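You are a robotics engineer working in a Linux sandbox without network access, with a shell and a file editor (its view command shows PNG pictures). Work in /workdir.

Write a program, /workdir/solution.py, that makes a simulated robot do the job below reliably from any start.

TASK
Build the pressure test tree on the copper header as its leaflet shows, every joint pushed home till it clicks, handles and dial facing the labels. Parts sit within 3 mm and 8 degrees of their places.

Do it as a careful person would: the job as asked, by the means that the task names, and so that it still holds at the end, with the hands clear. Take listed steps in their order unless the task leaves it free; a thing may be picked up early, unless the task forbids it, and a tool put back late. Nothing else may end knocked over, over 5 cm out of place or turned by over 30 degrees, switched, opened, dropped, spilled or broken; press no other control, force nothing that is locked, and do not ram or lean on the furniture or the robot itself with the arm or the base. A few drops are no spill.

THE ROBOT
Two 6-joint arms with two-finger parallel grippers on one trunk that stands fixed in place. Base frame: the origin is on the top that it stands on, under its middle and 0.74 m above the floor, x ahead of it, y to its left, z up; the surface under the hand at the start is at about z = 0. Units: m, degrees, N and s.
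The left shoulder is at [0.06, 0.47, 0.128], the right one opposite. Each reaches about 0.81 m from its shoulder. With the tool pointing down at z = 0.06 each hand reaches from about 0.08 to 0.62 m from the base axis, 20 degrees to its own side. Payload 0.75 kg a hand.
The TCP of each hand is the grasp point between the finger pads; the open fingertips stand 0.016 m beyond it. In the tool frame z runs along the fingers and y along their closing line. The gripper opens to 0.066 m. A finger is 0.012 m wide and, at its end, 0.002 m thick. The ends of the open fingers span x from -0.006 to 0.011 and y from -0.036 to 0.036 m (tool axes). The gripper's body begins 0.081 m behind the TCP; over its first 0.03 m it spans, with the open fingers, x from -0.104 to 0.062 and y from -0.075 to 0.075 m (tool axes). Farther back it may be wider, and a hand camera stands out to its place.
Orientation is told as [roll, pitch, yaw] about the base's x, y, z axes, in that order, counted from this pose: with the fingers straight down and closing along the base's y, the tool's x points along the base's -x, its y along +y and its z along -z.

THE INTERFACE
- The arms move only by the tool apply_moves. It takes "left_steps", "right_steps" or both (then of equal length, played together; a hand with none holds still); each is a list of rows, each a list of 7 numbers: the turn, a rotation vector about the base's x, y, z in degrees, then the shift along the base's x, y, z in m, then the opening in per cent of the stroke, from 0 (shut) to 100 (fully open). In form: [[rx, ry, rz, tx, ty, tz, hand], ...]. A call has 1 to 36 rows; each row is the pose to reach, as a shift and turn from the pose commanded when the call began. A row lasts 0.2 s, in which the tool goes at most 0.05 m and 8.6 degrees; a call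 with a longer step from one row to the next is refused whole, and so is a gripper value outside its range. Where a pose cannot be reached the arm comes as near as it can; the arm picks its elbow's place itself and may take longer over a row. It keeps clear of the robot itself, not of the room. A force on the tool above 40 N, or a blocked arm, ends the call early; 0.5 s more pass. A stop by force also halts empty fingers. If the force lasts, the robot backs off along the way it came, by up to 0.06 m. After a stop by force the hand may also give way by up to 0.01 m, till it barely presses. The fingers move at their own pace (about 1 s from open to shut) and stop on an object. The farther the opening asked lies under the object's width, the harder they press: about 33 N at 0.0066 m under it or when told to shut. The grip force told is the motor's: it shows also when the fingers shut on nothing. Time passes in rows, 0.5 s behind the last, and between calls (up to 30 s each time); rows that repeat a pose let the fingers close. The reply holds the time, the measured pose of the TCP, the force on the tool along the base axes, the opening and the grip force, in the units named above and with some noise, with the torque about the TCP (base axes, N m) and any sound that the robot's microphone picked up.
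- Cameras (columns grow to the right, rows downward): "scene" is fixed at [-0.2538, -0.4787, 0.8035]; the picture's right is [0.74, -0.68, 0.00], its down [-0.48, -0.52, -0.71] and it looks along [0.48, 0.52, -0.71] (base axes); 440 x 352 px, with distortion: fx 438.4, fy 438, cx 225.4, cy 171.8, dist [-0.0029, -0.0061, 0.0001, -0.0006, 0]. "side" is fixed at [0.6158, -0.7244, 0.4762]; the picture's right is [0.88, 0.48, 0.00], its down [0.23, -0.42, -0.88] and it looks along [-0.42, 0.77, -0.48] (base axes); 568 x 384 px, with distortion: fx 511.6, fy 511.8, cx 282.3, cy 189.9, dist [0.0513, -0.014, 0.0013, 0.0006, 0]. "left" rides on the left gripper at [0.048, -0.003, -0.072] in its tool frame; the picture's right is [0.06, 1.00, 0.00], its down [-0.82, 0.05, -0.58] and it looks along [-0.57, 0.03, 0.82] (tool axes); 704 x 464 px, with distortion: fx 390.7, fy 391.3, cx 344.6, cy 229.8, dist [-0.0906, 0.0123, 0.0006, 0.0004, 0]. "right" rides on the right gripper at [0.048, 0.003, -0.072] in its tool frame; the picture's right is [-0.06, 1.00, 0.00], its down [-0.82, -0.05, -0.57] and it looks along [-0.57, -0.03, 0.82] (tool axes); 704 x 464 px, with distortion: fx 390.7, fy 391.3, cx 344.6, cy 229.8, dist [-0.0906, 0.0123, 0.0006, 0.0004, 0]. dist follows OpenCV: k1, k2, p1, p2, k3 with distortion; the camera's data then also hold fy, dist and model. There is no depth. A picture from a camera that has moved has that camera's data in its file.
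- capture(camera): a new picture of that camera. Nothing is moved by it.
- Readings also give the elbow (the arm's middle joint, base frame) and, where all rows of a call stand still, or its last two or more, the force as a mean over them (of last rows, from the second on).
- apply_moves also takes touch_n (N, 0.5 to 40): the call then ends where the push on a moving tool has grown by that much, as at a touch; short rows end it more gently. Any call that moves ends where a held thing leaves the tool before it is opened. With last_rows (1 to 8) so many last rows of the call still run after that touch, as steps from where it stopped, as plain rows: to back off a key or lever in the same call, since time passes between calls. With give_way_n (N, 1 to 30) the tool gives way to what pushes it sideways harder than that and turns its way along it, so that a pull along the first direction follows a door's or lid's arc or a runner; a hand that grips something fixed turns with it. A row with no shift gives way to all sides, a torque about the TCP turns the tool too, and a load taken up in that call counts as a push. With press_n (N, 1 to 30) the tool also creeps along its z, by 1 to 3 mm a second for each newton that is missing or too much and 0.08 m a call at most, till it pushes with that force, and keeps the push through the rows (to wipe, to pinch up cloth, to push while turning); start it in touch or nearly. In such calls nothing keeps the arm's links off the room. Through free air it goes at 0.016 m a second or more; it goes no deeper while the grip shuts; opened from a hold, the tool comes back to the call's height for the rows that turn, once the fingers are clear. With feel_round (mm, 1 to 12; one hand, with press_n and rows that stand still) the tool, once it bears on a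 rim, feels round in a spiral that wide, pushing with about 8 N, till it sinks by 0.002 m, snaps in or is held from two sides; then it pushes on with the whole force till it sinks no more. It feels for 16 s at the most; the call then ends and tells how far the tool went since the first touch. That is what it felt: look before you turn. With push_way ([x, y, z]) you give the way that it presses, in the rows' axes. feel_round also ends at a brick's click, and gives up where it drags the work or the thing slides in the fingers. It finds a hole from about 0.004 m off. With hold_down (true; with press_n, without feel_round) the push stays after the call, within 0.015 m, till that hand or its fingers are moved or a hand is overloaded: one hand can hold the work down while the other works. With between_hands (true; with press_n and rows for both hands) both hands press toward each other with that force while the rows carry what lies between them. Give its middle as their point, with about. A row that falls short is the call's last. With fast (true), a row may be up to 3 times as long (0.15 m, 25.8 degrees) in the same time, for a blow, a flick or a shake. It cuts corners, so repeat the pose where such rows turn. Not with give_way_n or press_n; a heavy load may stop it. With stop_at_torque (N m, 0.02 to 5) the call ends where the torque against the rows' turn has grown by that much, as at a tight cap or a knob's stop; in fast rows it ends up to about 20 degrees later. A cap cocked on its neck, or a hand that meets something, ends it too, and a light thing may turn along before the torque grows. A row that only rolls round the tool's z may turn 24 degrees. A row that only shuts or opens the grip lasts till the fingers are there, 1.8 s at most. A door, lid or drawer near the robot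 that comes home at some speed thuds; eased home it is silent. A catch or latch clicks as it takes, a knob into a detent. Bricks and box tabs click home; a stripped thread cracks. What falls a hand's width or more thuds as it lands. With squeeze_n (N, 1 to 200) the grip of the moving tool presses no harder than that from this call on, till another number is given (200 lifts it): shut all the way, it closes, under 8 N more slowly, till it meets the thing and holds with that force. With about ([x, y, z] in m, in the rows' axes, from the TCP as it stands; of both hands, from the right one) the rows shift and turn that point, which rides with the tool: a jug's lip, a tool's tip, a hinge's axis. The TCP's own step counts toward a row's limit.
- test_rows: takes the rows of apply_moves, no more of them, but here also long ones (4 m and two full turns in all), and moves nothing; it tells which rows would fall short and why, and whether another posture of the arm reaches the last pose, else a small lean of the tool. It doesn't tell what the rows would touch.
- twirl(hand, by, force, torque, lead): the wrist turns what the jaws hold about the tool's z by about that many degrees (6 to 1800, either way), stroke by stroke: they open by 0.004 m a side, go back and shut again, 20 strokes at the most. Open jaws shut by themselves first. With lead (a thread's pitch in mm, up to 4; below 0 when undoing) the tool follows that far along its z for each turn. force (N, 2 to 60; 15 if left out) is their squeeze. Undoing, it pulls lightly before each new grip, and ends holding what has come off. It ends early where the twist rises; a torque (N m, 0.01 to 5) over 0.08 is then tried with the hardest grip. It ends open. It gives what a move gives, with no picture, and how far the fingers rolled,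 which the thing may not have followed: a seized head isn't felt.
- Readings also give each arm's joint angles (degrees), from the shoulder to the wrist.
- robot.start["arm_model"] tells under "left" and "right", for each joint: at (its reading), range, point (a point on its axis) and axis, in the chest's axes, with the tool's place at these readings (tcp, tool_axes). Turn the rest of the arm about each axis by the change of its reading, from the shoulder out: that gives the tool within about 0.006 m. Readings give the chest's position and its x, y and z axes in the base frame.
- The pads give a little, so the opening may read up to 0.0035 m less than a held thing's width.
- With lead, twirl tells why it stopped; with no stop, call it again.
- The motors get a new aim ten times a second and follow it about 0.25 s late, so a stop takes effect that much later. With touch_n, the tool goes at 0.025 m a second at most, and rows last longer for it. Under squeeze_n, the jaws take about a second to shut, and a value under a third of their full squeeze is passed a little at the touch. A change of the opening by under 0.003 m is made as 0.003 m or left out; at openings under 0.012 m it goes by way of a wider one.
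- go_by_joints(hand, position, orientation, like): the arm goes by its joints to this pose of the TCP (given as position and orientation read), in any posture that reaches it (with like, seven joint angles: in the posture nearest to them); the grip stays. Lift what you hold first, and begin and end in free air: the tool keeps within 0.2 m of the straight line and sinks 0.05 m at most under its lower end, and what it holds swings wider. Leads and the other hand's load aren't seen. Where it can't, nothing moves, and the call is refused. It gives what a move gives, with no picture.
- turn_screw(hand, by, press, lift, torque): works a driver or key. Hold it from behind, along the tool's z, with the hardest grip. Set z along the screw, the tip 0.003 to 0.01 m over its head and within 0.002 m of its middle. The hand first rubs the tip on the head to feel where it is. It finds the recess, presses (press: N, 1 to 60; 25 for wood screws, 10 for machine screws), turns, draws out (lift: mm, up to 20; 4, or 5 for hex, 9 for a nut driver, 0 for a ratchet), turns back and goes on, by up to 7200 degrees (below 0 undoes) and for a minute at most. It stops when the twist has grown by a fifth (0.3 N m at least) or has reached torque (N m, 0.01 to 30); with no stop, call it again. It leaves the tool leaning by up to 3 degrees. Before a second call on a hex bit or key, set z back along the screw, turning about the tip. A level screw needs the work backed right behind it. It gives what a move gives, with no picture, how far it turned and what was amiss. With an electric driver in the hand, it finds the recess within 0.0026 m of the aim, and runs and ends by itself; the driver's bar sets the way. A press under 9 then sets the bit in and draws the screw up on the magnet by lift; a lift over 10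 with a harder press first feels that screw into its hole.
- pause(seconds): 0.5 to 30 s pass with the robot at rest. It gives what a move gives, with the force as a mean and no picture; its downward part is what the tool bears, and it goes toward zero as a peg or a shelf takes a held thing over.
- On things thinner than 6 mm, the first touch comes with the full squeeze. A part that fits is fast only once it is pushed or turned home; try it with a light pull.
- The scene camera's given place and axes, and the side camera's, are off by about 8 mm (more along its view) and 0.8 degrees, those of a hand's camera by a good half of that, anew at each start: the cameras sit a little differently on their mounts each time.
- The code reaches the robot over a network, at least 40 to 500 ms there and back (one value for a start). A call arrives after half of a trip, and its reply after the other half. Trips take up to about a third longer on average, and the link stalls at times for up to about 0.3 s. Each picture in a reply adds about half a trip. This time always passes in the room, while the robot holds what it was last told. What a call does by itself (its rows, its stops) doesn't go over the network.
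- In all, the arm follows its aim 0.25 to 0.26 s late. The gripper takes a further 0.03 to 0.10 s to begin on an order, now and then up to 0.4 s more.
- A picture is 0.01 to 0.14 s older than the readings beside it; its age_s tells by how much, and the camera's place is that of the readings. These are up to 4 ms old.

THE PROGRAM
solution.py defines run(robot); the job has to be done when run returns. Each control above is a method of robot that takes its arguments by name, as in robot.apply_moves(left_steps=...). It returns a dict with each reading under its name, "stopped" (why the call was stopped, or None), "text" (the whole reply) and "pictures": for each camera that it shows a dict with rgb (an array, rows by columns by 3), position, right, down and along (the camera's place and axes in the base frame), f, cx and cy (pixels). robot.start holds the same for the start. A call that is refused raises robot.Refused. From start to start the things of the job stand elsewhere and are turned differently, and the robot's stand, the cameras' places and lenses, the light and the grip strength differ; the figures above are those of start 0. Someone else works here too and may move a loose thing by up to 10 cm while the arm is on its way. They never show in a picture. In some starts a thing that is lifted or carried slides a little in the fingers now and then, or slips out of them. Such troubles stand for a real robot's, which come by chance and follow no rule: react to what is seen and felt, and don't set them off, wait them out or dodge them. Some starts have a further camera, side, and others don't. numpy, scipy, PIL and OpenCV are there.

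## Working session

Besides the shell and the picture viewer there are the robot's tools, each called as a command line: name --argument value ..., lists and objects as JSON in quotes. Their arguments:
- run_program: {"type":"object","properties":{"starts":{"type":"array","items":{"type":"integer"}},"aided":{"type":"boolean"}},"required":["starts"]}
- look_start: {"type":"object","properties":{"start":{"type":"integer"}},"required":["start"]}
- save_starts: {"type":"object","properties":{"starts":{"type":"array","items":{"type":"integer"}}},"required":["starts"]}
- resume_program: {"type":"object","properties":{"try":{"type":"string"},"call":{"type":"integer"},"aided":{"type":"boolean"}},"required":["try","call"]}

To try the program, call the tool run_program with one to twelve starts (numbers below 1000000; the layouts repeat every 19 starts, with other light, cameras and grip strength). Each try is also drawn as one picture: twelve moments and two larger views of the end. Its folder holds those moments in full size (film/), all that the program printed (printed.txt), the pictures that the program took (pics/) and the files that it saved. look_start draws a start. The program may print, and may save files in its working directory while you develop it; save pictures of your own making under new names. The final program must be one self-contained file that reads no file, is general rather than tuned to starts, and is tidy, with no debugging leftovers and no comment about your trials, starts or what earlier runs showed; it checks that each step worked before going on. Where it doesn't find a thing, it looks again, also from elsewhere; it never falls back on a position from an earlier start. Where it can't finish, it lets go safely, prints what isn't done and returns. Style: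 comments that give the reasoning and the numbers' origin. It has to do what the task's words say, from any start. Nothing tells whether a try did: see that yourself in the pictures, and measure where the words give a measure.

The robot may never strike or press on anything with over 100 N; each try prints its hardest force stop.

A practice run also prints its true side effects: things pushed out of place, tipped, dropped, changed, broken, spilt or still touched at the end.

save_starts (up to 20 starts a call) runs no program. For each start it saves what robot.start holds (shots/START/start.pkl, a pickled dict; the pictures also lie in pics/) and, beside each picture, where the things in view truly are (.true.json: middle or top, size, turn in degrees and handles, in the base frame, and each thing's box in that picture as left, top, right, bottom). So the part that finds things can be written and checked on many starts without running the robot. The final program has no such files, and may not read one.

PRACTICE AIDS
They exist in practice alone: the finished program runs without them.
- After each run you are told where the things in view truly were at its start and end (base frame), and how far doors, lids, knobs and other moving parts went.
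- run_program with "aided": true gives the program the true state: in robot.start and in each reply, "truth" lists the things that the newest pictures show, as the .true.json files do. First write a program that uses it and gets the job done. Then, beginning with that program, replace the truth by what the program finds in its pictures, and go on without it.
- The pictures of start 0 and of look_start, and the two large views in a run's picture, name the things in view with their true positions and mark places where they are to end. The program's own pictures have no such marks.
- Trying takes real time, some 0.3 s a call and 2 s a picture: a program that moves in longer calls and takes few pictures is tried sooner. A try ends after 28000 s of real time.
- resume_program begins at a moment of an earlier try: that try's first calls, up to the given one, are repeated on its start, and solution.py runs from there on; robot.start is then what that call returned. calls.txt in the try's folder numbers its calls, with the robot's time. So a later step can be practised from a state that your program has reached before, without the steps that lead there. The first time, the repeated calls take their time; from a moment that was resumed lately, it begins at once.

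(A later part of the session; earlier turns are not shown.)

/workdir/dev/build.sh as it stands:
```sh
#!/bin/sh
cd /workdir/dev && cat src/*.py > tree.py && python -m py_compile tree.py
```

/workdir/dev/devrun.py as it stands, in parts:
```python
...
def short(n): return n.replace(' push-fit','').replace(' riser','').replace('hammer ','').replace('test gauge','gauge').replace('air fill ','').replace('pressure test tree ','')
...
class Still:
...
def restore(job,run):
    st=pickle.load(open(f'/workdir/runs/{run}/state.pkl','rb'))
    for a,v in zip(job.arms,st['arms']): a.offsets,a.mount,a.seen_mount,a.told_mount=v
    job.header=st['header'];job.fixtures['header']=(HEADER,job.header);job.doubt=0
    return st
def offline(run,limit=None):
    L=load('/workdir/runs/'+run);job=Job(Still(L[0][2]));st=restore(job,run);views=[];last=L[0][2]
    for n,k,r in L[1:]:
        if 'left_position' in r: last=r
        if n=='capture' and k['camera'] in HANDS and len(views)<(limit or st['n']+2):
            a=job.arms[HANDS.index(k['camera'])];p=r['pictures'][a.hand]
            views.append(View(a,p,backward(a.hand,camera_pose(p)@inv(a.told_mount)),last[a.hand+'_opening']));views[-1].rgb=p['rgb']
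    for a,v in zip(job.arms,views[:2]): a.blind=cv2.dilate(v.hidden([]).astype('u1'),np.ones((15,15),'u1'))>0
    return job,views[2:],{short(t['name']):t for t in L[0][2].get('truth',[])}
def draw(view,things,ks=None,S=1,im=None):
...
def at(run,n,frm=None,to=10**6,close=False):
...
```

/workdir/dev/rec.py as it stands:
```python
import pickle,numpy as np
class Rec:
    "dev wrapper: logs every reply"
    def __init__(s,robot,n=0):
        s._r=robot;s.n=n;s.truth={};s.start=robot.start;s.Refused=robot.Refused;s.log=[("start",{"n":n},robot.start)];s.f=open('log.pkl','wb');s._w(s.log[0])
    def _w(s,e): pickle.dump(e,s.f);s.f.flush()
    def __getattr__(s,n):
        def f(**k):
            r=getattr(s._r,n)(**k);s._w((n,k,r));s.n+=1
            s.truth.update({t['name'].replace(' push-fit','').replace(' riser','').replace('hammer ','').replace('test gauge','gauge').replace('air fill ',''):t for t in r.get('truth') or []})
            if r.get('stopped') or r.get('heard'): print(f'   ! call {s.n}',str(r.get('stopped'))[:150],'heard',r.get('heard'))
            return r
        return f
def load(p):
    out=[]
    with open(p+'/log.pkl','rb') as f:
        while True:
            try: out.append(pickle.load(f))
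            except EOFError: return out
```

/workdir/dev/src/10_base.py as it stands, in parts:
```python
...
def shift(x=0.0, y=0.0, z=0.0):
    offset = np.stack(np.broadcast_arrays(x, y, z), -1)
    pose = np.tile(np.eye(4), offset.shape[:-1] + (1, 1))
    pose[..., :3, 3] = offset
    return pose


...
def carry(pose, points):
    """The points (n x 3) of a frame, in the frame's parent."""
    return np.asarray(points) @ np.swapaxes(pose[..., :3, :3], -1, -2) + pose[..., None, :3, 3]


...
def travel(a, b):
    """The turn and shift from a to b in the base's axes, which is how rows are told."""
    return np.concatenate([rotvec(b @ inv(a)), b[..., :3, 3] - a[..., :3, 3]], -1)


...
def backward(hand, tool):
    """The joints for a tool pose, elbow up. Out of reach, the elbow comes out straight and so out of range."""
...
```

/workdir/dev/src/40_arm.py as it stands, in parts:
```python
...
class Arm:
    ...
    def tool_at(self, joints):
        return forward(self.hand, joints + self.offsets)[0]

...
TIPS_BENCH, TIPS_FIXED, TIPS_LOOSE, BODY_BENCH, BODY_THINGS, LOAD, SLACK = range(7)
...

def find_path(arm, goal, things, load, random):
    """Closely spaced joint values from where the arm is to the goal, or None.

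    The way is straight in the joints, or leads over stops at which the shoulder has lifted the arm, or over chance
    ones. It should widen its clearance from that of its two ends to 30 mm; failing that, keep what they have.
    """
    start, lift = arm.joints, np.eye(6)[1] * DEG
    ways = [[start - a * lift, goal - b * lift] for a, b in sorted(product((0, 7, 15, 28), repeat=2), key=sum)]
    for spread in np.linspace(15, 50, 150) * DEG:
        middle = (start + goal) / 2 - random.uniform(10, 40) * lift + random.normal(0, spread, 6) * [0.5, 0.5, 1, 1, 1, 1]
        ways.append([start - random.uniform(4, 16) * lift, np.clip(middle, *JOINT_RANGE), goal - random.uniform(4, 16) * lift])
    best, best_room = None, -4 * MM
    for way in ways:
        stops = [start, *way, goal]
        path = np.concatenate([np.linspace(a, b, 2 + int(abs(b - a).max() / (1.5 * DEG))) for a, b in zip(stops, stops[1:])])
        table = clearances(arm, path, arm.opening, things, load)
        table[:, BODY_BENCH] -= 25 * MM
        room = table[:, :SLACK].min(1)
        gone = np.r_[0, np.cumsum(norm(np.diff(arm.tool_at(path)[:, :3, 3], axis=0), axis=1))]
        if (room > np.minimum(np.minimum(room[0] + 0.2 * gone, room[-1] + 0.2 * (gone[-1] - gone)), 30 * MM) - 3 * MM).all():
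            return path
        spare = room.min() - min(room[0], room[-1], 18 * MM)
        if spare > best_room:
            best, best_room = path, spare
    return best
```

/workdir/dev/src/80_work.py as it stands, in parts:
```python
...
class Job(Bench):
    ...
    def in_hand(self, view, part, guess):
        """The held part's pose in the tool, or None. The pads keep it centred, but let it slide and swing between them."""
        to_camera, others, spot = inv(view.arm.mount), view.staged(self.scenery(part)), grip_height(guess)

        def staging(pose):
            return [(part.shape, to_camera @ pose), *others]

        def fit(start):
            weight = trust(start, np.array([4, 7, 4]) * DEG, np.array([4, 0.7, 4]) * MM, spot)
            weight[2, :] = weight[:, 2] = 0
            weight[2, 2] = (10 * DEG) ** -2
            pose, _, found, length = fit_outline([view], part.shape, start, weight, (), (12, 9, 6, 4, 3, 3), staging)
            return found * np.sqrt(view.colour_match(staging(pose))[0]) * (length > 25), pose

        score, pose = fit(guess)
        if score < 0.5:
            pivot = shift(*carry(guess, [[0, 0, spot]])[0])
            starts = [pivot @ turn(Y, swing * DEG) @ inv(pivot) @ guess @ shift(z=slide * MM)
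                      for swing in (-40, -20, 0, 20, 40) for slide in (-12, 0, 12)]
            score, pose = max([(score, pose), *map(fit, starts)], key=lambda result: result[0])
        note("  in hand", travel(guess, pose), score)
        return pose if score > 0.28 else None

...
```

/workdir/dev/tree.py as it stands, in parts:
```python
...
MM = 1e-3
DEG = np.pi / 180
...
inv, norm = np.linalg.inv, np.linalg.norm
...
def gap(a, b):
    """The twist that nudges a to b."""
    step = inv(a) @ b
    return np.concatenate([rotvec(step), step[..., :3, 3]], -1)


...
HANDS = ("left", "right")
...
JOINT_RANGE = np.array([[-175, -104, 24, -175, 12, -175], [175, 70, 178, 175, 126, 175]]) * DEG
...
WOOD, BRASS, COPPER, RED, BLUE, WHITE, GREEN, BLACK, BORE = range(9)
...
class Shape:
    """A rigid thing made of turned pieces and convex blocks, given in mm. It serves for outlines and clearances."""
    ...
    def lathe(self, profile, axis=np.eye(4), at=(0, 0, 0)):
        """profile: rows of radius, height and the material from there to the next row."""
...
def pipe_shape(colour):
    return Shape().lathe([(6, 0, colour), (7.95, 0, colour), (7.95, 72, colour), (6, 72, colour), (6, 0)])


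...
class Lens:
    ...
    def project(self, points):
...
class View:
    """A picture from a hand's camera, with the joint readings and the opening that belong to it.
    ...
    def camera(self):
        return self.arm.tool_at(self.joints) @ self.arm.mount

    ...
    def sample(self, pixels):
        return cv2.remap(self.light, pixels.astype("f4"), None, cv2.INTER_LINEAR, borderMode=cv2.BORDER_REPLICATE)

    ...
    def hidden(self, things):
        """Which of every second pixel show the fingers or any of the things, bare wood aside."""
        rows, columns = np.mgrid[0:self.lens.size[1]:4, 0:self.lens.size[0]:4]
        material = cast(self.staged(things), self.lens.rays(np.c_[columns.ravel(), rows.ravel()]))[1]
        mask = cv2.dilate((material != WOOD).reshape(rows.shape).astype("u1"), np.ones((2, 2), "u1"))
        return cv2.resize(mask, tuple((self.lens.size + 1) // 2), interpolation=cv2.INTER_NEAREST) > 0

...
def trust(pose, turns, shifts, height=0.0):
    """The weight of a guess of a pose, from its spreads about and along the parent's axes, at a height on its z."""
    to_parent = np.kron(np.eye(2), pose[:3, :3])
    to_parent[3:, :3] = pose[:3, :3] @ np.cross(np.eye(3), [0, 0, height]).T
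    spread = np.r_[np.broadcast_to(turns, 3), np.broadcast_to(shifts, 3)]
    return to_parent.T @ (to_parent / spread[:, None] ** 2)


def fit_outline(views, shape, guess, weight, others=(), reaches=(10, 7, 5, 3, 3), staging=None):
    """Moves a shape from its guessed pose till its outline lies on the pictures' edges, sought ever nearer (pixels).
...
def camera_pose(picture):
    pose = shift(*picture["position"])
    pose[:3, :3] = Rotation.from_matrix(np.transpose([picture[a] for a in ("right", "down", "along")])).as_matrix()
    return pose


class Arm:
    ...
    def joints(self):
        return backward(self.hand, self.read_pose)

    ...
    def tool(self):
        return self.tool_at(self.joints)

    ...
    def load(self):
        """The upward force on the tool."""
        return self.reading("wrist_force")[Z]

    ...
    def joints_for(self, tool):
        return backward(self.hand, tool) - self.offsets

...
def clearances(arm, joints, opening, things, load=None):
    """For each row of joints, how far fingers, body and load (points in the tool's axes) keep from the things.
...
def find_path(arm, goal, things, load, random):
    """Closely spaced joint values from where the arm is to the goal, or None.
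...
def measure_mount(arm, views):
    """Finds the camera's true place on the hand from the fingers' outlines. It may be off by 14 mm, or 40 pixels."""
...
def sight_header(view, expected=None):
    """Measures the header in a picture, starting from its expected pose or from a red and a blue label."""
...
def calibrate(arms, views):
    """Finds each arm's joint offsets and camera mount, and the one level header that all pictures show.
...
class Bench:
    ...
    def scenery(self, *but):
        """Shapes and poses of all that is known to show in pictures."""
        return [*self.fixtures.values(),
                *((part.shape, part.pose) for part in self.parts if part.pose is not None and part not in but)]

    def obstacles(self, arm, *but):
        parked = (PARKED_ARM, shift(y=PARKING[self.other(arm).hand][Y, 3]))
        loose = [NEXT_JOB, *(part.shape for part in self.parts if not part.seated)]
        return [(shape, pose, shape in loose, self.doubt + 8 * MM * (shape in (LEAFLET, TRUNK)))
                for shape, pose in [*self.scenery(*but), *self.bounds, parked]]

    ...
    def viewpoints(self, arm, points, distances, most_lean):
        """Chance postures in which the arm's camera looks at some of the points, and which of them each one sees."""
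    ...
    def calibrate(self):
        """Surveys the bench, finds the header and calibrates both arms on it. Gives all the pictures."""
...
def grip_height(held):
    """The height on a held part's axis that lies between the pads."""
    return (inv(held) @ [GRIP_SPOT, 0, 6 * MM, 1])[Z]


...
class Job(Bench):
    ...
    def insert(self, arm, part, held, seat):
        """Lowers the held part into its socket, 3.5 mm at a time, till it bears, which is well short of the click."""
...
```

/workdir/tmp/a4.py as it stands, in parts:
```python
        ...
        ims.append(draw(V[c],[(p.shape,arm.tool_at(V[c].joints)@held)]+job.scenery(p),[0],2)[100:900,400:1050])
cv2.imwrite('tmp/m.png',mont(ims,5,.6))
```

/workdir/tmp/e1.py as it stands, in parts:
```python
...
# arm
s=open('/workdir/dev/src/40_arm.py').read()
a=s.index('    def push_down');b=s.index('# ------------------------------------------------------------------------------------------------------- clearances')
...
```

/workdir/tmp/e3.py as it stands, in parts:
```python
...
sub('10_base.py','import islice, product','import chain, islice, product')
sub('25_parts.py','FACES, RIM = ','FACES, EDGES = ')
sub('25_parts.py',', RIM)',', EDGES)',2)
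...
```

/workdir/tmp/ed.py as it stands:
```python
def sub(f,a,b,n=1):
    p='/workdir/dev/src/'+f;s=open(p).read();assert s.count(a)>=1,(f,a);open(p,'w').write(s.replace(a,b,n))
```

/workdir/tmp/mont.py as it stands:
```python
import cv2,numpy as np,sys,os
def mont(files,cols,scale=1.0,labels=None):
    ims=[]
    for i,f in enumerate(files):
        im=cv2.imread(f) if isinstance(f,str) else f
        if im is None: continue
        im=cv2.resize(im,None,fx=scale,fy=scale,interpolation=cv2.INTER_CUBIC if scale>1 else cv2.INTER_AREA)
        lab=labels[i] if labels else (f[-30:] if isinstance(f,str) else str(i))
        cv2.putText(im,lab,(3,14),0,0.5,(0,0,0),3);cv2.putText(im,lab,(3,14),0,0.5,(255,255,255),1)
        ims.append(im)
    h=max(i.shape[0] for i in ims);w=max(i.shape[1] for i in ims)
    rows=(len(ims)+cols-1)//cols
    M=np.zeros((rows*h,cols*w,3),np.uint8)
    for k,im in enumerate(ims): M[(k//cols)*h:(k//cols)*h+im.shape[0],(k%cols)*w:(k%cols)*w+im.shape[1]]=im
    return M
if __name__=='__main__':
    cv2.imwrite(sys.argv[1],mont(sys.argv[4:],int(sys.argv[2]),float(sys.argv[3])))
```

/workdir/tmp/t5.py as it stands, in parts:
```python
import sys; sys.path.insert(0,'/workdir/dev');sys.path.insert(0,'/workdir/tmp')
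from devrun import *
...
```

```bash
cd /workdir; export OMP_NUM_THREADS=1 OPENBLAS_NUM_THREADS=1; cat > tmp/c1.py <<'E'
import sys; sys.path.insert(0,'/workdir/dev');sys.path.insert(0,'/workdir/tmp')
from devrun import *
from mont import mont
run=sys.argv[1]
L=load('/workdir/runs/'+run);job=Job(Still(L[0][2]));views=[];last=L[0][2]
for n,k,r in L[1:]:
    if 'left_position' in r: last=r
    if n=='capture':
        a=job.arms[HANDS.index(k['camera'])];p=r['pictures'][a.hand]
        views.append(View(a,p,backward(a.hand,camera_pose(p)@inv(a.told_mount)),last[a.hand+'_opening']));views[-1].rgb=p['rgb']
views=views[2:int(sys.argv[2]) if len(sys.argv)>2 else None]
for a in job.arms:
    print(a.hand,measure_mount(a,[v for v in views[:14] if v.arm is a][-6:]),gap(a.told_mount,a.mount)/np.repeat([DEG,MM],3))
for v in views: sight_header(v)
h,good=calibrate(job.arms,views)
print(h[:2,3],[a.offsets/DEG for a in job.arms])
for i,v in enumerate(views):
    print(i,v.arm.hand,bool(v.header),v in good,v.header and travel(h,v.camera@v.header[0])/np.repeat([DEG,MM],3))
cv2.imwrite('tmp/m.png',mont([v.rgb[:,:,::-1].copy() for v in views],6,0.36,[f'{i} {v.arm.hand[0]} {bool(v.header)} {v in good}' for i,v in enumerate(views)]))
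E
python tmp/c1.py 023_start0
```

```text
left True [ 0.11  0.54  0.04 -4.41 -4.27  8.57]
right True [ 0.18  0.15  0.26 -1.54  1.63 -1.47]
[0.31 0.  ] [array([ 0.13, -0.01,  0.06, -1.75, -1.44, -2.71]), array([-1.36, -0.14,  0.6 ,  0.96, -0.97,  1.74])]
0 left False False None
1 left False False None
2 left False False None
3 left False False None
4 left False False None
5 left False False None
6 left True True [-0.1   0.73  0.07 -0.21  0.11 -1.08]
7 left True True [ 0.06 -0.33 -0.03  0.22 -0.04  0.2 ]
8 left False False None
9 right False False None
10 right False False None
11 right False False None
12 right False False None
13 right False False None
14 right False False None
15 right False False None
16 right True True [-0.11  0.01 -0.05 -0.04 -0.09  0.1 ]
17 right False False None
18 left True True [ 0.16 -0.1   0.13 -0.26  0.15  0.48]
19 left True True [ 0.27 -0.09  0.03 -0.32  0.27  0.59]
20 left True True [ 0.03 -0.38 -0.02  0.24  0.17  0.34]
21 left True True [ 0.07 -0.42 -0.01  0.6   0.52  0.91]
22 left True True [ 0.05 -0.24 -0.01  0.5   0.05  0.15]
23 left True True [ 0.19  0.34  0.06 -0.23  0.08 -0.19]
24 left True True [ 0.16 -0.29  0.01  0.46  0.06  0.27]
25 left True True [ 0.01  0.13 -0.02 -0.02  0.1  -0.42]
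26 left True True [ 0.01 -0.39 -0.06  0.29  0.32  0.9 ]
27 left True True [ 0.43  0.14  0.13  0.02  0.84 -0.55]
```

View /workdir/tmp/m.png

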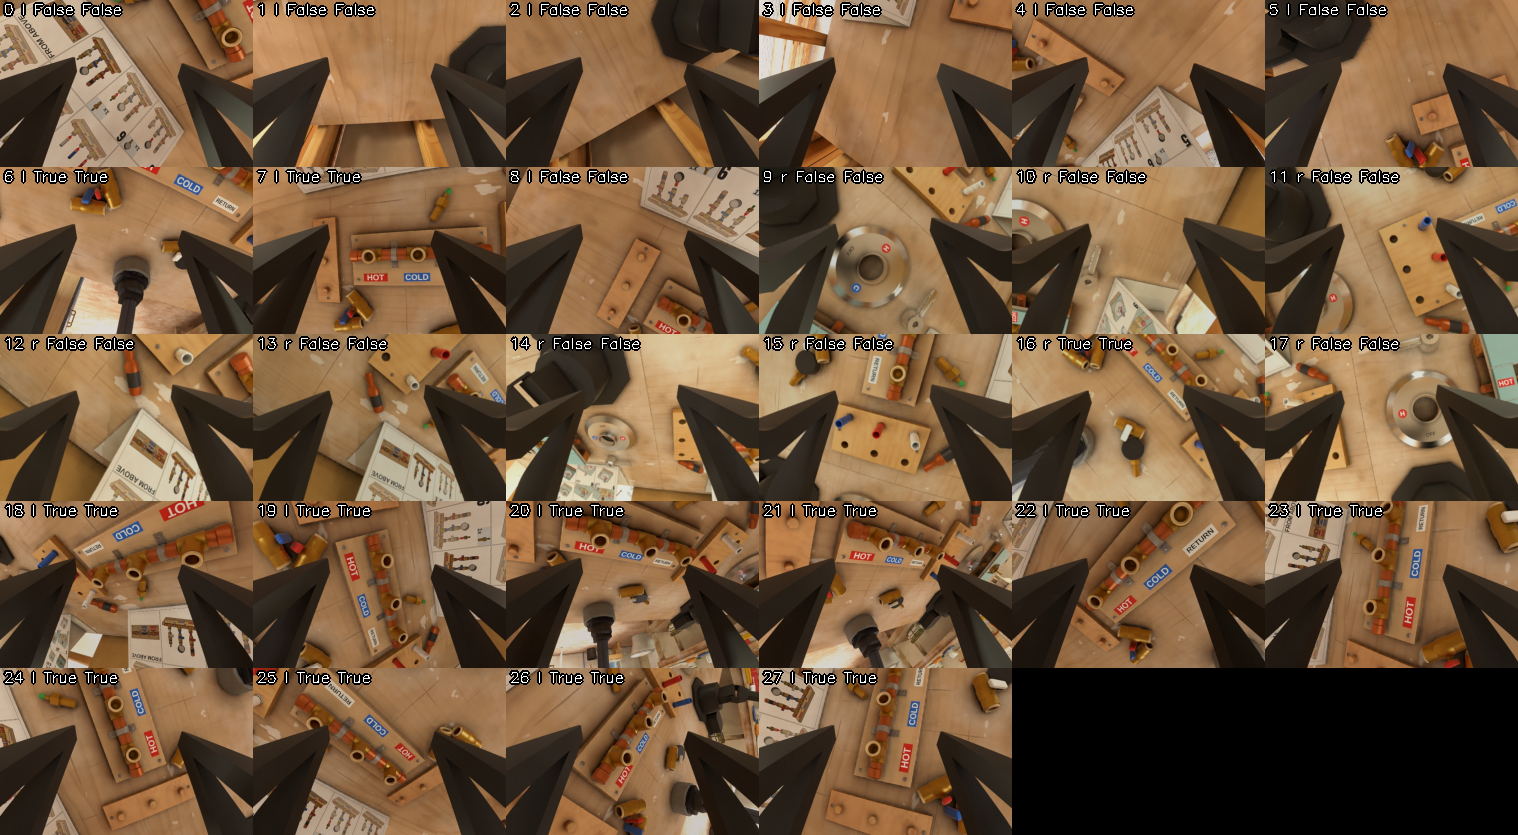

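```bash
cd /workdir; export OMP_NUM_THREADS=1 OPENBLAS_NUM_THREADS=1; cat >> tmp/c1.py <<'E'
job.link.readings=last
for a in job.arms:
    a.blind=cv2.dilate(views[0].hidden([]).astype('u1'),np.ones((15,15),'u1'))>0
    print(a.hand,a.joints/DEG,a.tool[:3,3],clearances(a,a.joints[None],a.opening,job.obstacles(a))/MM)
    g=a.joints_for(PARKING[a.hand]@FINGERS_DOWN);print('park',g/DEG,clearances(a,g[None],a.opening,job.obstacles(a))/MM)
    t=time.time();p=find_path(a,g,job.obstacles(a),None,job.random);print(p is None,time.time()-t)
    j,s,st=job.viewpoints(a,carry(h,HEADER_MARKS),(0.19,0.3),90*DEG);print(len(j),((s.mean(1)>=.8)&(st.min(1)>.4)).sum())
E
python tmp/c1.py 023_start0 | tail -8
```

```text
left [ 60.81 -15.03 124.51   8.45  24.79 151.46] [0.25 0.11 0.2 ] [[ 176.16  147.8  1000.    182.02   19.21 1000.    223.15]]
park [  5.31 -27.39 108.14   1.75 100.63   8.15] [[ 254.     32.95 1000.    338.     20.   1000.    442.74]]
True 1.3656635284423828
180 109
right [  1.09 -27.35 108.58  -1.47 100.12  -2.07] [ 0.27 -0.47  0.27] [[ 249.02 1000.   1000.    332.35  229.22 1000.    451.61]]
park [  1.36 -27.44 107.73  -0.96 100.22  -1.74] [[ 254.   1000.   1000.    338.    233.14 1000.    449.95]]
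False 0.003981590270996094
156 105
```

```bash
cd /workdir; export OMP_NUM_THREADS=1 OPENBLAS_NUM_THREADS=1; cat > tmp/p1.py <<'E'
import sys; sys.path.insert(0,'/workdir/dev');sys.path.insert(0,'/workdir/tmp')
from devrun import *
from mont import mont
run,a,b=sys.argv[1],int(sys.argv[2]),int(sys.argv[3]);name=sys.argv[4] if len(sys.argv)>4 else None
L=load('/workdir/runs/'+run);n0=L[0][1].get('n',0);ims=[];lab=[]
for i,(n,k,r) in enumerate(L):
    i+=n0
    if a<=i<=b:
        if n=='capture':
            ims.append(r['pictures'][k['camera']]['rgb'][:,:,::-1].copy());lab.append(str(i))
            if name: print(i,[(t['centre'],t.get('yaw'),t.get('tilt')) for t in r.get('truth') or [] if short(t['name'])==name])
c=int(sys.argv[5]) if len(sys.argv)>5 else 3
cv2.imwrite('tmp/m.png',mont(ims,c,min(1,1500/704/c),lab))
E
python tmp/p1.py 023_start21 216 256 "white pipe"
```

```text
219 [([0.36, 0.008, 0.036], -90.0, 0)]
223 [([0.36, 0.008, 0.036], -90.0, 0)]
234 [([0.362, 0.007, 0.08], -90.0, 2)]
236 [([0.306, 0.111, 0.163], -122.0, 4)]
238 [([0.304, 0.119, 0.152], -122.0, 1)]
255 [([0.223, 0.161, 0.008], -6.0, 90)]
```

View /workdir/tmp/m.png

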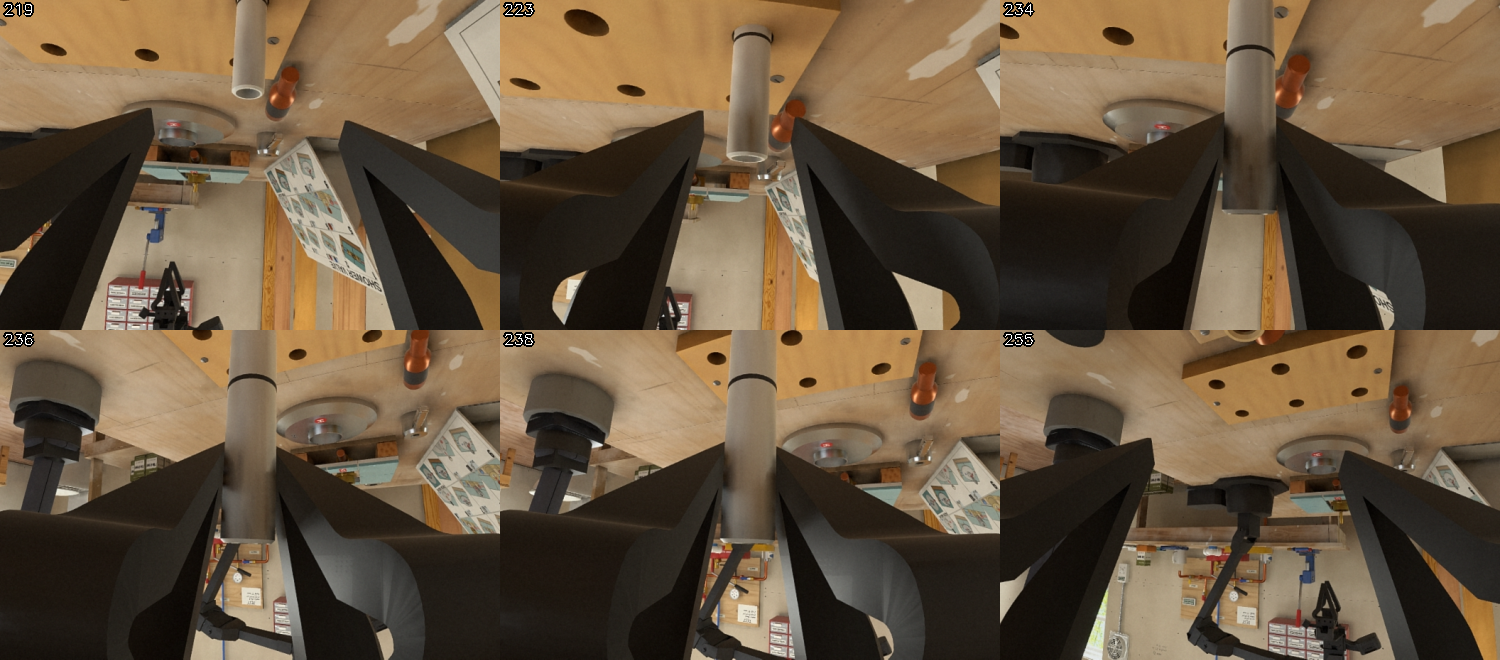

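```bash
cd /workdir; export OMP_NUM_THREADS=1 OPENBLAS_NUM_THREADS=1; cat > tmp/k1.py <<'E'
import sys; sys.path.insert(0,'/workdir/dev');sys.path.insert(0,'/workdir/tmp')
from devrun import *
import glob,re
for run in ['023_start21','022_start20']:
  cks=[int(m) for m in re.findall(r'== bring \w+ pipe: call (\d+)',open(f'/workdir/runs/{run}/printed.txt').read())]
  for ck in cks:
    job,views,truth=at(run,ck,ck,ck+9)
    part=[p for p in job.parts if not p.home][0]
    for v in views[:2]:
        if part.pose is None or part.pose[2,2]<.9: continue
        pose,_,f,_=fit_outline([v],part.shape,part.pose,trust(part.pose,1*DEG,np.array([3,3,.2])*MM,.036),job.scenery(part))
        pose[2,3]=0
        tc=inv(v.camera)@pose;eye=inv(tc)[:2,3];zs=np.arange(17,27,.25)
        line=np.c_[np.tile(8*MM*eye/norm(eye),(len(zs),1)),zs*MM]
        b=v.sample(v.lens.project(carry(tc,line))[None])[0].max(1);d=1-b/np.median(b[-12:]);d=np.maximum(d,0)*(zs>19.5)*(zs<25)
        print(run,ck,part.name,round(f,2),'centre',round((d*zs).sum()/d.sum(),2),'eq width',round(d.sum()*.25,2),'max',d.max().round(2), part.pose[2,3]/MM)
E
python tmp/k1.py
```

```text
023_start21 99 red pipe 1.0 centre 21.76 eq width 0.66 max 0.17 -1.3155072535449082
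023_start21 99 red pipe 0.97 centre 21.51 eq width 0.19 max 0.07 -1.3155072535449082
023_start21 161 blue pipe 0.91 centre 21.56 eq width 3.56 max 0.93 -0.820371395274071
023_start21 161 blue pipe 0.87 centre 22.7 eq width 2.25 max 0.94 -0.820371395274071
023_start21 216 white pipe 0.93 centre nan eq width 0.0 max 0.0 -1.015790296470587
023_start21 216 white pipe 0.73 centre 22.31 eq width 1.69 max 0.94 -1.015790296470587
022_start20 85 red pipe 0.92 centre 22.24 eq width 2.15 max 0.81 -1.1299165785277971
022_start20 85 red pipe 0.94 centre 22.37 eq width 1.82 max 0.87 -1.1299165785277971
022_start20 86 red pipe 0.92 centre 22.24 eq width 2.15 max 0.81 -1.1299165785277971
022_start20 86 red pipe 0.94 centre 22.37 eq width 1.82 max 0.87 -1.1299165785277971
022_start20 138 blue pipe 0.79 centre 20.66 eq width 1.67 max 0.93 -1.1854971241775343
022_start20 138 blue pipe 0.8 centre 20.63 eq width 1.61 max 0.93 -1.1854971241775343
022_start20 193 white pipe 0.7 centre 21.73 eq width 2.21 max 0.89 -2.14474728531476
022_start20 193 white pipe 0.62 centre 22.07 eq width 2.31 max 0.92 -2.14474728531476/workdir/tmp/k1.py:16: RuntimeWarning: invalid value encountered in scalar divide
  print(run,ck,part.name,round(f,2),'centre',round((d*zs).sum()/d.sum(),2),'eq width',round(d.sum()*.25,2),'max',d.max().round(2), part.pose[2,3]/MM)
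```

```bash
cd /workdir; export OMP_NUM_THREADS=1 OPENBLAS_NUM_THREADS=1; cat > tmp/e4.py <<'E'
import sys;sys.path.insert(0,'/workdir/tmp')
from ed import sub
sub('25_parts.py','''    return Shape().lathe([(6, 0, colour), (7.95, 0, colour), (7.95, 72, colour), (6, 72, colour), (6, 0)])''',
'''    """A dark ring marks how deep its lower end goes in. In the hand, that ring is often all that shows a slide."""
    return Shape().lathe([(6, 0, colour), (7.95, 0, colour), (7.95, 21.2, BORE), (7.95, 22.8, colour), (7.95, 72, colour),
                          (6, 72, colour), (6, 0)])''')
s=open('/workdir/dev/src/40_arm.py').read()
a=s.index('def find_path')
s=s[:a]+'''def find_path(arm, goal, things, load, random):
    """Closely spaced joint values from where the arm is to the goal, or None.

    The way leads over three stops, at which the shoulder may have lifted the arm and the wrist may turn early or late.
    It should widen its clearance from that of its two ends to 30 mm. Where none does, the best is bent by chance
    till it does, or at least keeps what the ends have.
    """
    def judge(stops):
        stops = [start, *np.clip(stops, *JOINT_RANGE), goal]
        path = np.concatenate([np.linspace(a, b, 2 + int(abs(b - a).max() / (1.5 * DEG))) for a, b in zip(stops, stops[1:])])
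        table = clearances(arm, path, arm.opening, things, load)
        table[:, BODY_BENCH] -= 25 * MM
        room = table[:, :SLACK].min(1)
        gone = np.r_[0, np.cumsum(norm(np.diff(arm.tool_at(path)[:, :3, 3], axis=0), axis=1))]
        wanted = np.minimum(np.minimum(room[0] + 0.2 * gone, room[-1] + 0.2 * (gone[-1] - gone)), 30 * MM) - 3 * MM
        lack = np.maximum(wanted - room, 0)
        return lack.max() and lack.max() + lack.mean() + 0.005 * gone[-1], stops[1:-1], path, room

    start, lift, best = arm.joints, np.eye(6)[1] * DEG, (np.inf,)
    middles = [(start + goal) / 2, np.r_[start[:3], goal[3:]], np.r_[goal[:3], start[3:]]]
    ways = [[start - a * lift, middle - (a + b) / 2 * lift, goal - b * lift]
            for middle in middles for a, b in sorted(product((0, 7, 15, 28), repeat=2), key=sum)]
    for k in range(450):
        stops = ways[k] if k < len(ways) else best[1] + random.normal(0, 12 * DEG, (3, 6)) * (random.random((3, 6)) < 0.25)
        best = min(best, judge(stops), key=lambda result: result[0])
        lack, _, path, room = best
        if not lack or k > 150 and room.min() > min(room[0], room[-1], 18 * MM) - 4 * MM:
            return path
    return None


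'''
open('/workdir/dev/src/40_arm.py','w').write(s)
sub('80_work.py','''            score, pose = max([(score, pose), *map(fit, starts)], key=lambda result: result[0])
''','''            better, other = max(map(fit, starts), key=lambda result: result[0])
            if better > score + 0.12:               # a part seldom moves, and much of it is hidden
                score, pose = better, other
''')
E
python tmp/e4.py; sh dev/build.sh; python tmp/c1.py 023_start0 | tail -8; cat > tmp/h1.py <<'E'
import sys; sys.path.insert(0,'/workdir/dev');sys.path.insert(0,'/workdir/tmp')
from devrun import *
import re
tree.note=lambda *a:None
for run in sys.argv[1:]:
  L=load('/workdir/runs/'+run)
  txt=open(f'/workdir/runs/{run}/printed.txt').read()
  for ck,nx in re.findall(r'== bring \w+ pipe: call (\d+)(?=[^=]*=[^=]*=[^=]*== [\w ]+: call (\d+))',txt):
    ck,nx=int(ck),int(nx)
    job,views,truth=at(run,ck,ck,nx,close=True)
    part=[p for p in job.parts if not p.home][0]
    for v in views:
        t=[t for t in L[v.call][2].get('truth') or [] if short(t['name'])==part.name]
        if not t or t[0]['centre'][2]<.06 or t[0]['tilt']>20 or abs(L[v.call-1][2].get(v.arm.hand+'_opening',0)-.015)>.004: continue
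        tool=v.arm.tool_at(v.joints);true=shift(*t[0]['centre'])@shift(z=-.036);out=[]
        for dz in (0,-4,4,-8,8):
            S=[];tree.note=lambda *a:S.append(a[-1])
            p=job.in_hand(v,part,inv(tool)@shift(z=dz*MM)@true)
            out.append('None' if p is None else '%s %.2f'%(np.round((part.middle(tool@p)-t[0]['centre'])/MM,1),S[0]))
        print(run,v.call,part.name,t[0]['tilt'],*out)
E
python tmp/h1.py 023_start21 022_start20
```

```text
left [ 60.81 -15.03 124.51   8.45  24.79 151.46] [0.25 0.11 0.2 ] [[ 176.16  147.8  1000.    182.02   19.21 1000.    223.15]]
park [  5.31 -27.39 108.14   1.75 100.63   8.15] [[ 254.     32.95 1000.    338.     20.   1000.    442.74]]
True 1.3896963596343994
180 109
right [  1.09 -27.35 108.58  -1.47 100.12  -2.07] [ 0.27 -0.47  0.27] [[ 249.02 1000.   1000.    332.35  229.22 1000.    451.61]]
park [  1.36 -27.44 107.73  -0.96 100.22  -1.74] [[ 254.   1000.   1000.    338.    233.14 1000.    449.95]]
False 0.0041081905364990234
156 105
023_start21 117 red pipe 0 None None [-7.8 -0.9 -6. ] 0.39 None [ 0.8 -0.4 -1.6] 0.30
023_start21 119 red pipe 2 [ 1.2  0.3 -1.4] 0.38 [-2.5 -6.  -4.5] 0.47 [-3.2 -6.2 -6.6] 0.44 [-3.1 -6.3 -7.8] 0.43 [-3.1 -5.9 -3.5] 0.49
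023_start21 179 blue pipe 2 [-1.1  3.7  9.1] 0.47 [1.9 2.2 5.3] 0.55 [-3.1  4.7 11. ] 0.45 [3.8 1.2 4.3] 0.55 [-5.9  6.1 13.8] 0.38
023_start21 181 blue pipe 2 [ 0.5  1.  -0.2] 0.32 [ 1.1  1.2 -0.3] 0.36 [ 0.6  0.8 -0.1] 0.30 [ 0.8  1.4 -0.1] 0.38 [ 1.2  0.7 -0.4] 0.31
023_start21 234 white pipe 2 [  0.9  -6.1 -11.6] 0.35 [  1.   -7.6 -15. ] 0.38 [ 0.7  1.7 15.8] 0.33 [  1.1  -8.9 -18.8] 0.40 [ 0.2  4.3 17.9] 0.36
023_start21 236 white pipe 4 [ 0.7  0.1 -0.8] 0.44 [ 0.7  0.3 -0.8] 0.46 [ 0.5 -0.1 -8.2] 0.32 [  1.   -0.3 -19.8] 0.41 [ 0.1  0.1 -0.8] 0.46
023_start21 238 white pipe 1 [ 0.2  1.4 -0.5] 0.57 [ 0.3  1.5 -0.5] 0.57 [ 0.3  1.4 -7.3] 0.46 [  0.4   1.9 -20.5] 0.54 [ 0.2  1.3 -0.5] 0.57
022_start20 103 red pipe 1 [ 0.2 -1.8 -1.3] 0.85 [ 0.2 -1.6 -1.4] 0.84 [ 0.3 -1.6  3. ] 0.65 [ 0.  -1.7 -8.4] 0.65 [ 0.4 -1.7  6.1] 0.58
022_start20 105 red pipe 2 [ 2.3  0.3 -0.3] 0.42 [ 2.6  0.7 -0.5] 0.39 [ 2.1  0.2 -0.2] 0.42 [ 3.   0.1 -0.2] 0.47 None
022_start20 156 blue pipe 2 [ 1.4 -2.6 -2.8] 0.49 [ 1.2 -2.6 -2.9] 0.51 [ 1.8 -2.8 -2.7] 0.52 [ 1.2 -2.8 -3. ] 0.57 [ 1.7 -2.3 -2.8] 0.46
022_start20 158 blue pipe 2 [ 2.4 -1.7 -0.9] 0.62 [ 2.3 -1.8 -0.9] 0.64 [ 2.3 -1.5 -0.8] 0.52 [ 3.3 -2.2 -8.5] 0.51 [ 1.8 -0.9 -1.1] 0.41
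022_start20 211 white pipe 1 [-0.3 -1.  -1.3] 0.33 [ 0.1 -1.3 -1.2] 0.34 [-0.9 -0.5 18.5] 0.29 [-5.4  0.6 -7.5] 0.32 [-1.4 -0.5 19. ] 0.33
022_start20 213 white pipe 3 [ 0.4 -0.7 -0.8] 0.57 [ 0.5 -0.8 -0.8] 0.58 [ 0.2 -0.5 -0.7] 0.57 [ 0.7 -0.8 -0.7] 0.60 [ 0.2 -0.8 -0.8] 0.62Traceback (most recent call last):
  File "/workdir/tmp/e4.py", line 3, in <module>
    sub('25_parts.py','''    return Shape().lathe([(6, 0, colour), (7.95, 0, colour), (7.95, 72, colour), (6, 72, colour), (6, 0)])''',
    ~~~^^^^^^^^^^^^^^^^^^^^^^^^^^^^^^^^^^^^^^^^^^^^^^^^^^^^^^^^^^^^^^^^^^^^^^^^^^^^^^^^^^^^^^^^^^^^^^^^^^^^^^^^^^^^^^^^^^^^^^^^^^^^^^^^
    '''    """A dark ring marks how deep its lower end goes in. In the hand, that ring is often all that shows a slide."""
    ^^^^^^^^^^^^^^^^^^^^^^^^^^^^^^^^^^^^^^^^^^^^^^^^^^^^^^^^^^^^^^^^^^^^^^^^^^^^^^^^^^^^^^^^^^^^^^^^^^^^^^^^^^^^^^^^^^^^^^
        return Shape().lathe([(6, 0, colour), (7.95, 0, colour), (7.95, 21.2, BORE), (7.95, 22.8, colour), (7.95, 72, colour),
        ^^^^^^^^^^^^^^^^^^^^^^^^^^^^^^^^^^^^^^^^^^^^^^^^^^^^^^^^^^^^^^^^^^^^^^^^^^^^^^^^^^^^^^^^^^^^^^^^^^^^^^^^^^^^^^^^^^^^^^
                              (6, 72, colour), (6, 0)])''')
                              ^^^^^^^^^^^^^^^^^^^^^^^^^^^^^
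  File "/workdir/tmp/ed.py", line 2, in sub
    p='/workdir/dev/src/'+f;s=open(p).read();assert s.count(a)>=1,(f,a);open(p,'w').write(s.replace(a,b,n))
                                                    ^^^^^^^^^^^^^
AssertionError: ('25_parts.py', '    return Shape().lathe([(6, 0, colour), (7.95, 0, colour), (7.95, 72, colour), (6, 72, colour), (6, 0)])')
```

```bash
cd /workdir; export OMP_NUM_THREADS=1 OPENBLAS_NUM_THREADS=1; sed -i "s/sub('25_parts.py'/sub('20_shapes.py'/" tmp/e4.py; python tmp/e4.py; sh dev/build.sh; python tmp/c1.py 023_start0 | tail -8 | sed -n 3p; cat > tmp/h1.py <<'E'
import sys; sys.path.insert(0,'/workdir/dev');sys.path.insert(0,'/workdir/tmp')
from devrun import *
from mont import mont
import re
tree.note=lambda *a:None
ims=[];lab=[]
for run in sys.argv[1:]:
  L=load('/workdir/runs/'+run)
  txt=open(f'/workdir/runs/{run}/printed.txt').read()
  for ck,nx in re.findall(r'== bring \w+ pipe: call (\d+)(?=[^=]*=[^=]*=[^=]*== [\w ]+: call (\d+))',txt):
    ck,nx=int(ck),int(nx)
    job,views,truth=at(run,ck,ck,nx,close=True)
    part=[p for p in job.parts if not p.home][0]
    for v in views:
        t=[t for t in L[v.call][2].get('truth') or [] if short(t['name'])==part.name]
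        if not t or t[0]['centre'][2]<.06 or t[0]['tilt']>20 or abs(L[v.call-1][2].get(v.arm.hand+'_opening',0)-.015)>.004: continue
        tool=v.arm.tool_at(v.joints);true=shift(*t[0]['centre'])@shift(z=-.036);out=[]
        for dz in (0,-4,4,-8,8):
            S=[];tree.note=lambda *a:S.append(a[-1])
            held=inv(tool)@shift(z=dz*MM)@true;held=shift(y=-carry(held, [[0, 0, grip_height(held)]])[0, Y]) @ held
            p=job.in_hand(v,part,held)
            if dz==0: ims.append(draw(v,[(part.shape,tool@(held if p is None else p))])[:400,200:500]);lab.append(str(v.call))
            out.append('None' if p is None else '%s %.2f'%(np.round((part.middle(tool@p)-t[0]['centre'])/MM,1),S[0]))
        print(run,v.call,part.name,t[0]['tilt'],*out)
cv2.imwrite('tmp/m.png',mont(ims,5,1,lab))
E
python tmp/h1.py 023_start21 022_start20
```

```text
False 1.0985229015350342
023_start21 117 red pipe 0 [ 2.1  2.6 -1.2] 0.31 [ 1.6  2.5 -1.8] 0.31 [ 1.5  2.7 -0.6] 0.30 [-8.   2.6 -5.3] 0.36 [-7.7  2.6 -3.3] 0.39
023_start21 119 red pipe 2 [-0.3  0.  -1.4] 0.43 [-0.3 -0.  -2.1] 0.44 [-0.4  0.2  2.6] 0.29 [ 0.7  2.8 -6.5] 0.32 [-4.  -5.5 -3.3] 0.43
023_start21 179 blue pipe 2 [3.5 1.3 1. ] 0.88 [ 3.3  1.3 -3.7] 0.66 [3.4 1.4 1.2] 0.87 [ 3.3  1.3 -6.5] 0.65 [3.1 1.7 7.3] 0.58
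023_start21 181 blue pipe 2 [ 3.   3.4 -0.1] 0.81 [ 3.   3.4 -0.2] 0.78 [ 2.9  3.4 -0.1] 0.80 [ 2.9  3.2 -7.9] 0.61 [2.3 3.6 6.2] 0.53
023_start21 234 white pipe 2 [ 2.4  2.1 -0.2] 0.44 [ 2.4  1.7 -0.4] 0.44 [ 2.5  2.1 -0.2] 0.44 [  1.6   1.2 -20.1] 0.57 [ 2.6  1.5 -0.6] 0.43
023_start21 236 white pipe 4 [ 1.4  2.4 -1. ] 0.44 [ 1.3  2.2 -1.2] 0.44 [ 1.5  2.9 -1.1] 0.40 [-0.  -0.9 -3.4] 0.33 [ 1.3  2.7 -0.9] 0.48
023_start21 238 white pipe 1 [ 1.   3.2 -0.5] 0.57 [ 1.   3.1 -0.6] 0.57 [ 0.9  3.1 -0.7] 0.56 [ 1.   3.1 -0.6] 0.57 [ 1.   3.1 -0.6] 0.58
022_start20 103 red pipe 1 [ 0.3 -1.1 -1.2] 0.82 [ 0.3 -1.  -1.2] 0.84 [ 0.4 -1.2 -1.1] 0.80 [ 0.3 -0.9 -1.3] 0.84 [ 0.3 -1.  -1.2] 0.84
022_start20 105 red pipe 2 [ 4.4 -1.  -0.1] 0.82 [ 4.4 -0.9 -0.1] 0.82 [ 4.4 -1.  -0. ] 0.82 [ 4.6 -0.9 -7.3] 0.55 [ 4.3 -1.  -0.1] 0.82
022_start20 156 blue pipe 2 [ 0.4 -3.9 -2.7] 0.79 [ 0.5 -4.  -2.8] 0.81 [ 0.1 -3.6 -2.4] 0.77 [ 0.4 -3.9 -2.9] 0.79 [ 0.5 -3.9 -2.7] 0.81
022_start20 158 blue pipe 2 [ 2.3 -3.3 -0.8] 0.78 [ 2.2 -3.3 -0.8] 0.77 [ 2.2 -3.3 -0.8] 0.76 [ 1.5 -3.5 -9.2] 0.55 [-0.4 -3.5  4.2] 0.53
022_start20 211 white pipe 1 [-0.2 -2.1 -1.3] 0.48 [-0.3 -2.1 -1.4] 0.48 [-0.2 -2.1 -1.2] 0.48 [-0.2 -2.1 -1.3] 0.48 [-0.3 -2.1 -1.4] 0.48
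022_start20 213 white pipe 3 [ 0.9 -1.6 -0.6] 0.53 [ 0.8 -1.6 -0.7] 0.53 [ 1.  -1.7 -0.5] 0.53 [  2.   -1.9 -19.7] 0.62 [ 0.9 -1.7 -0.6] 0.54
```

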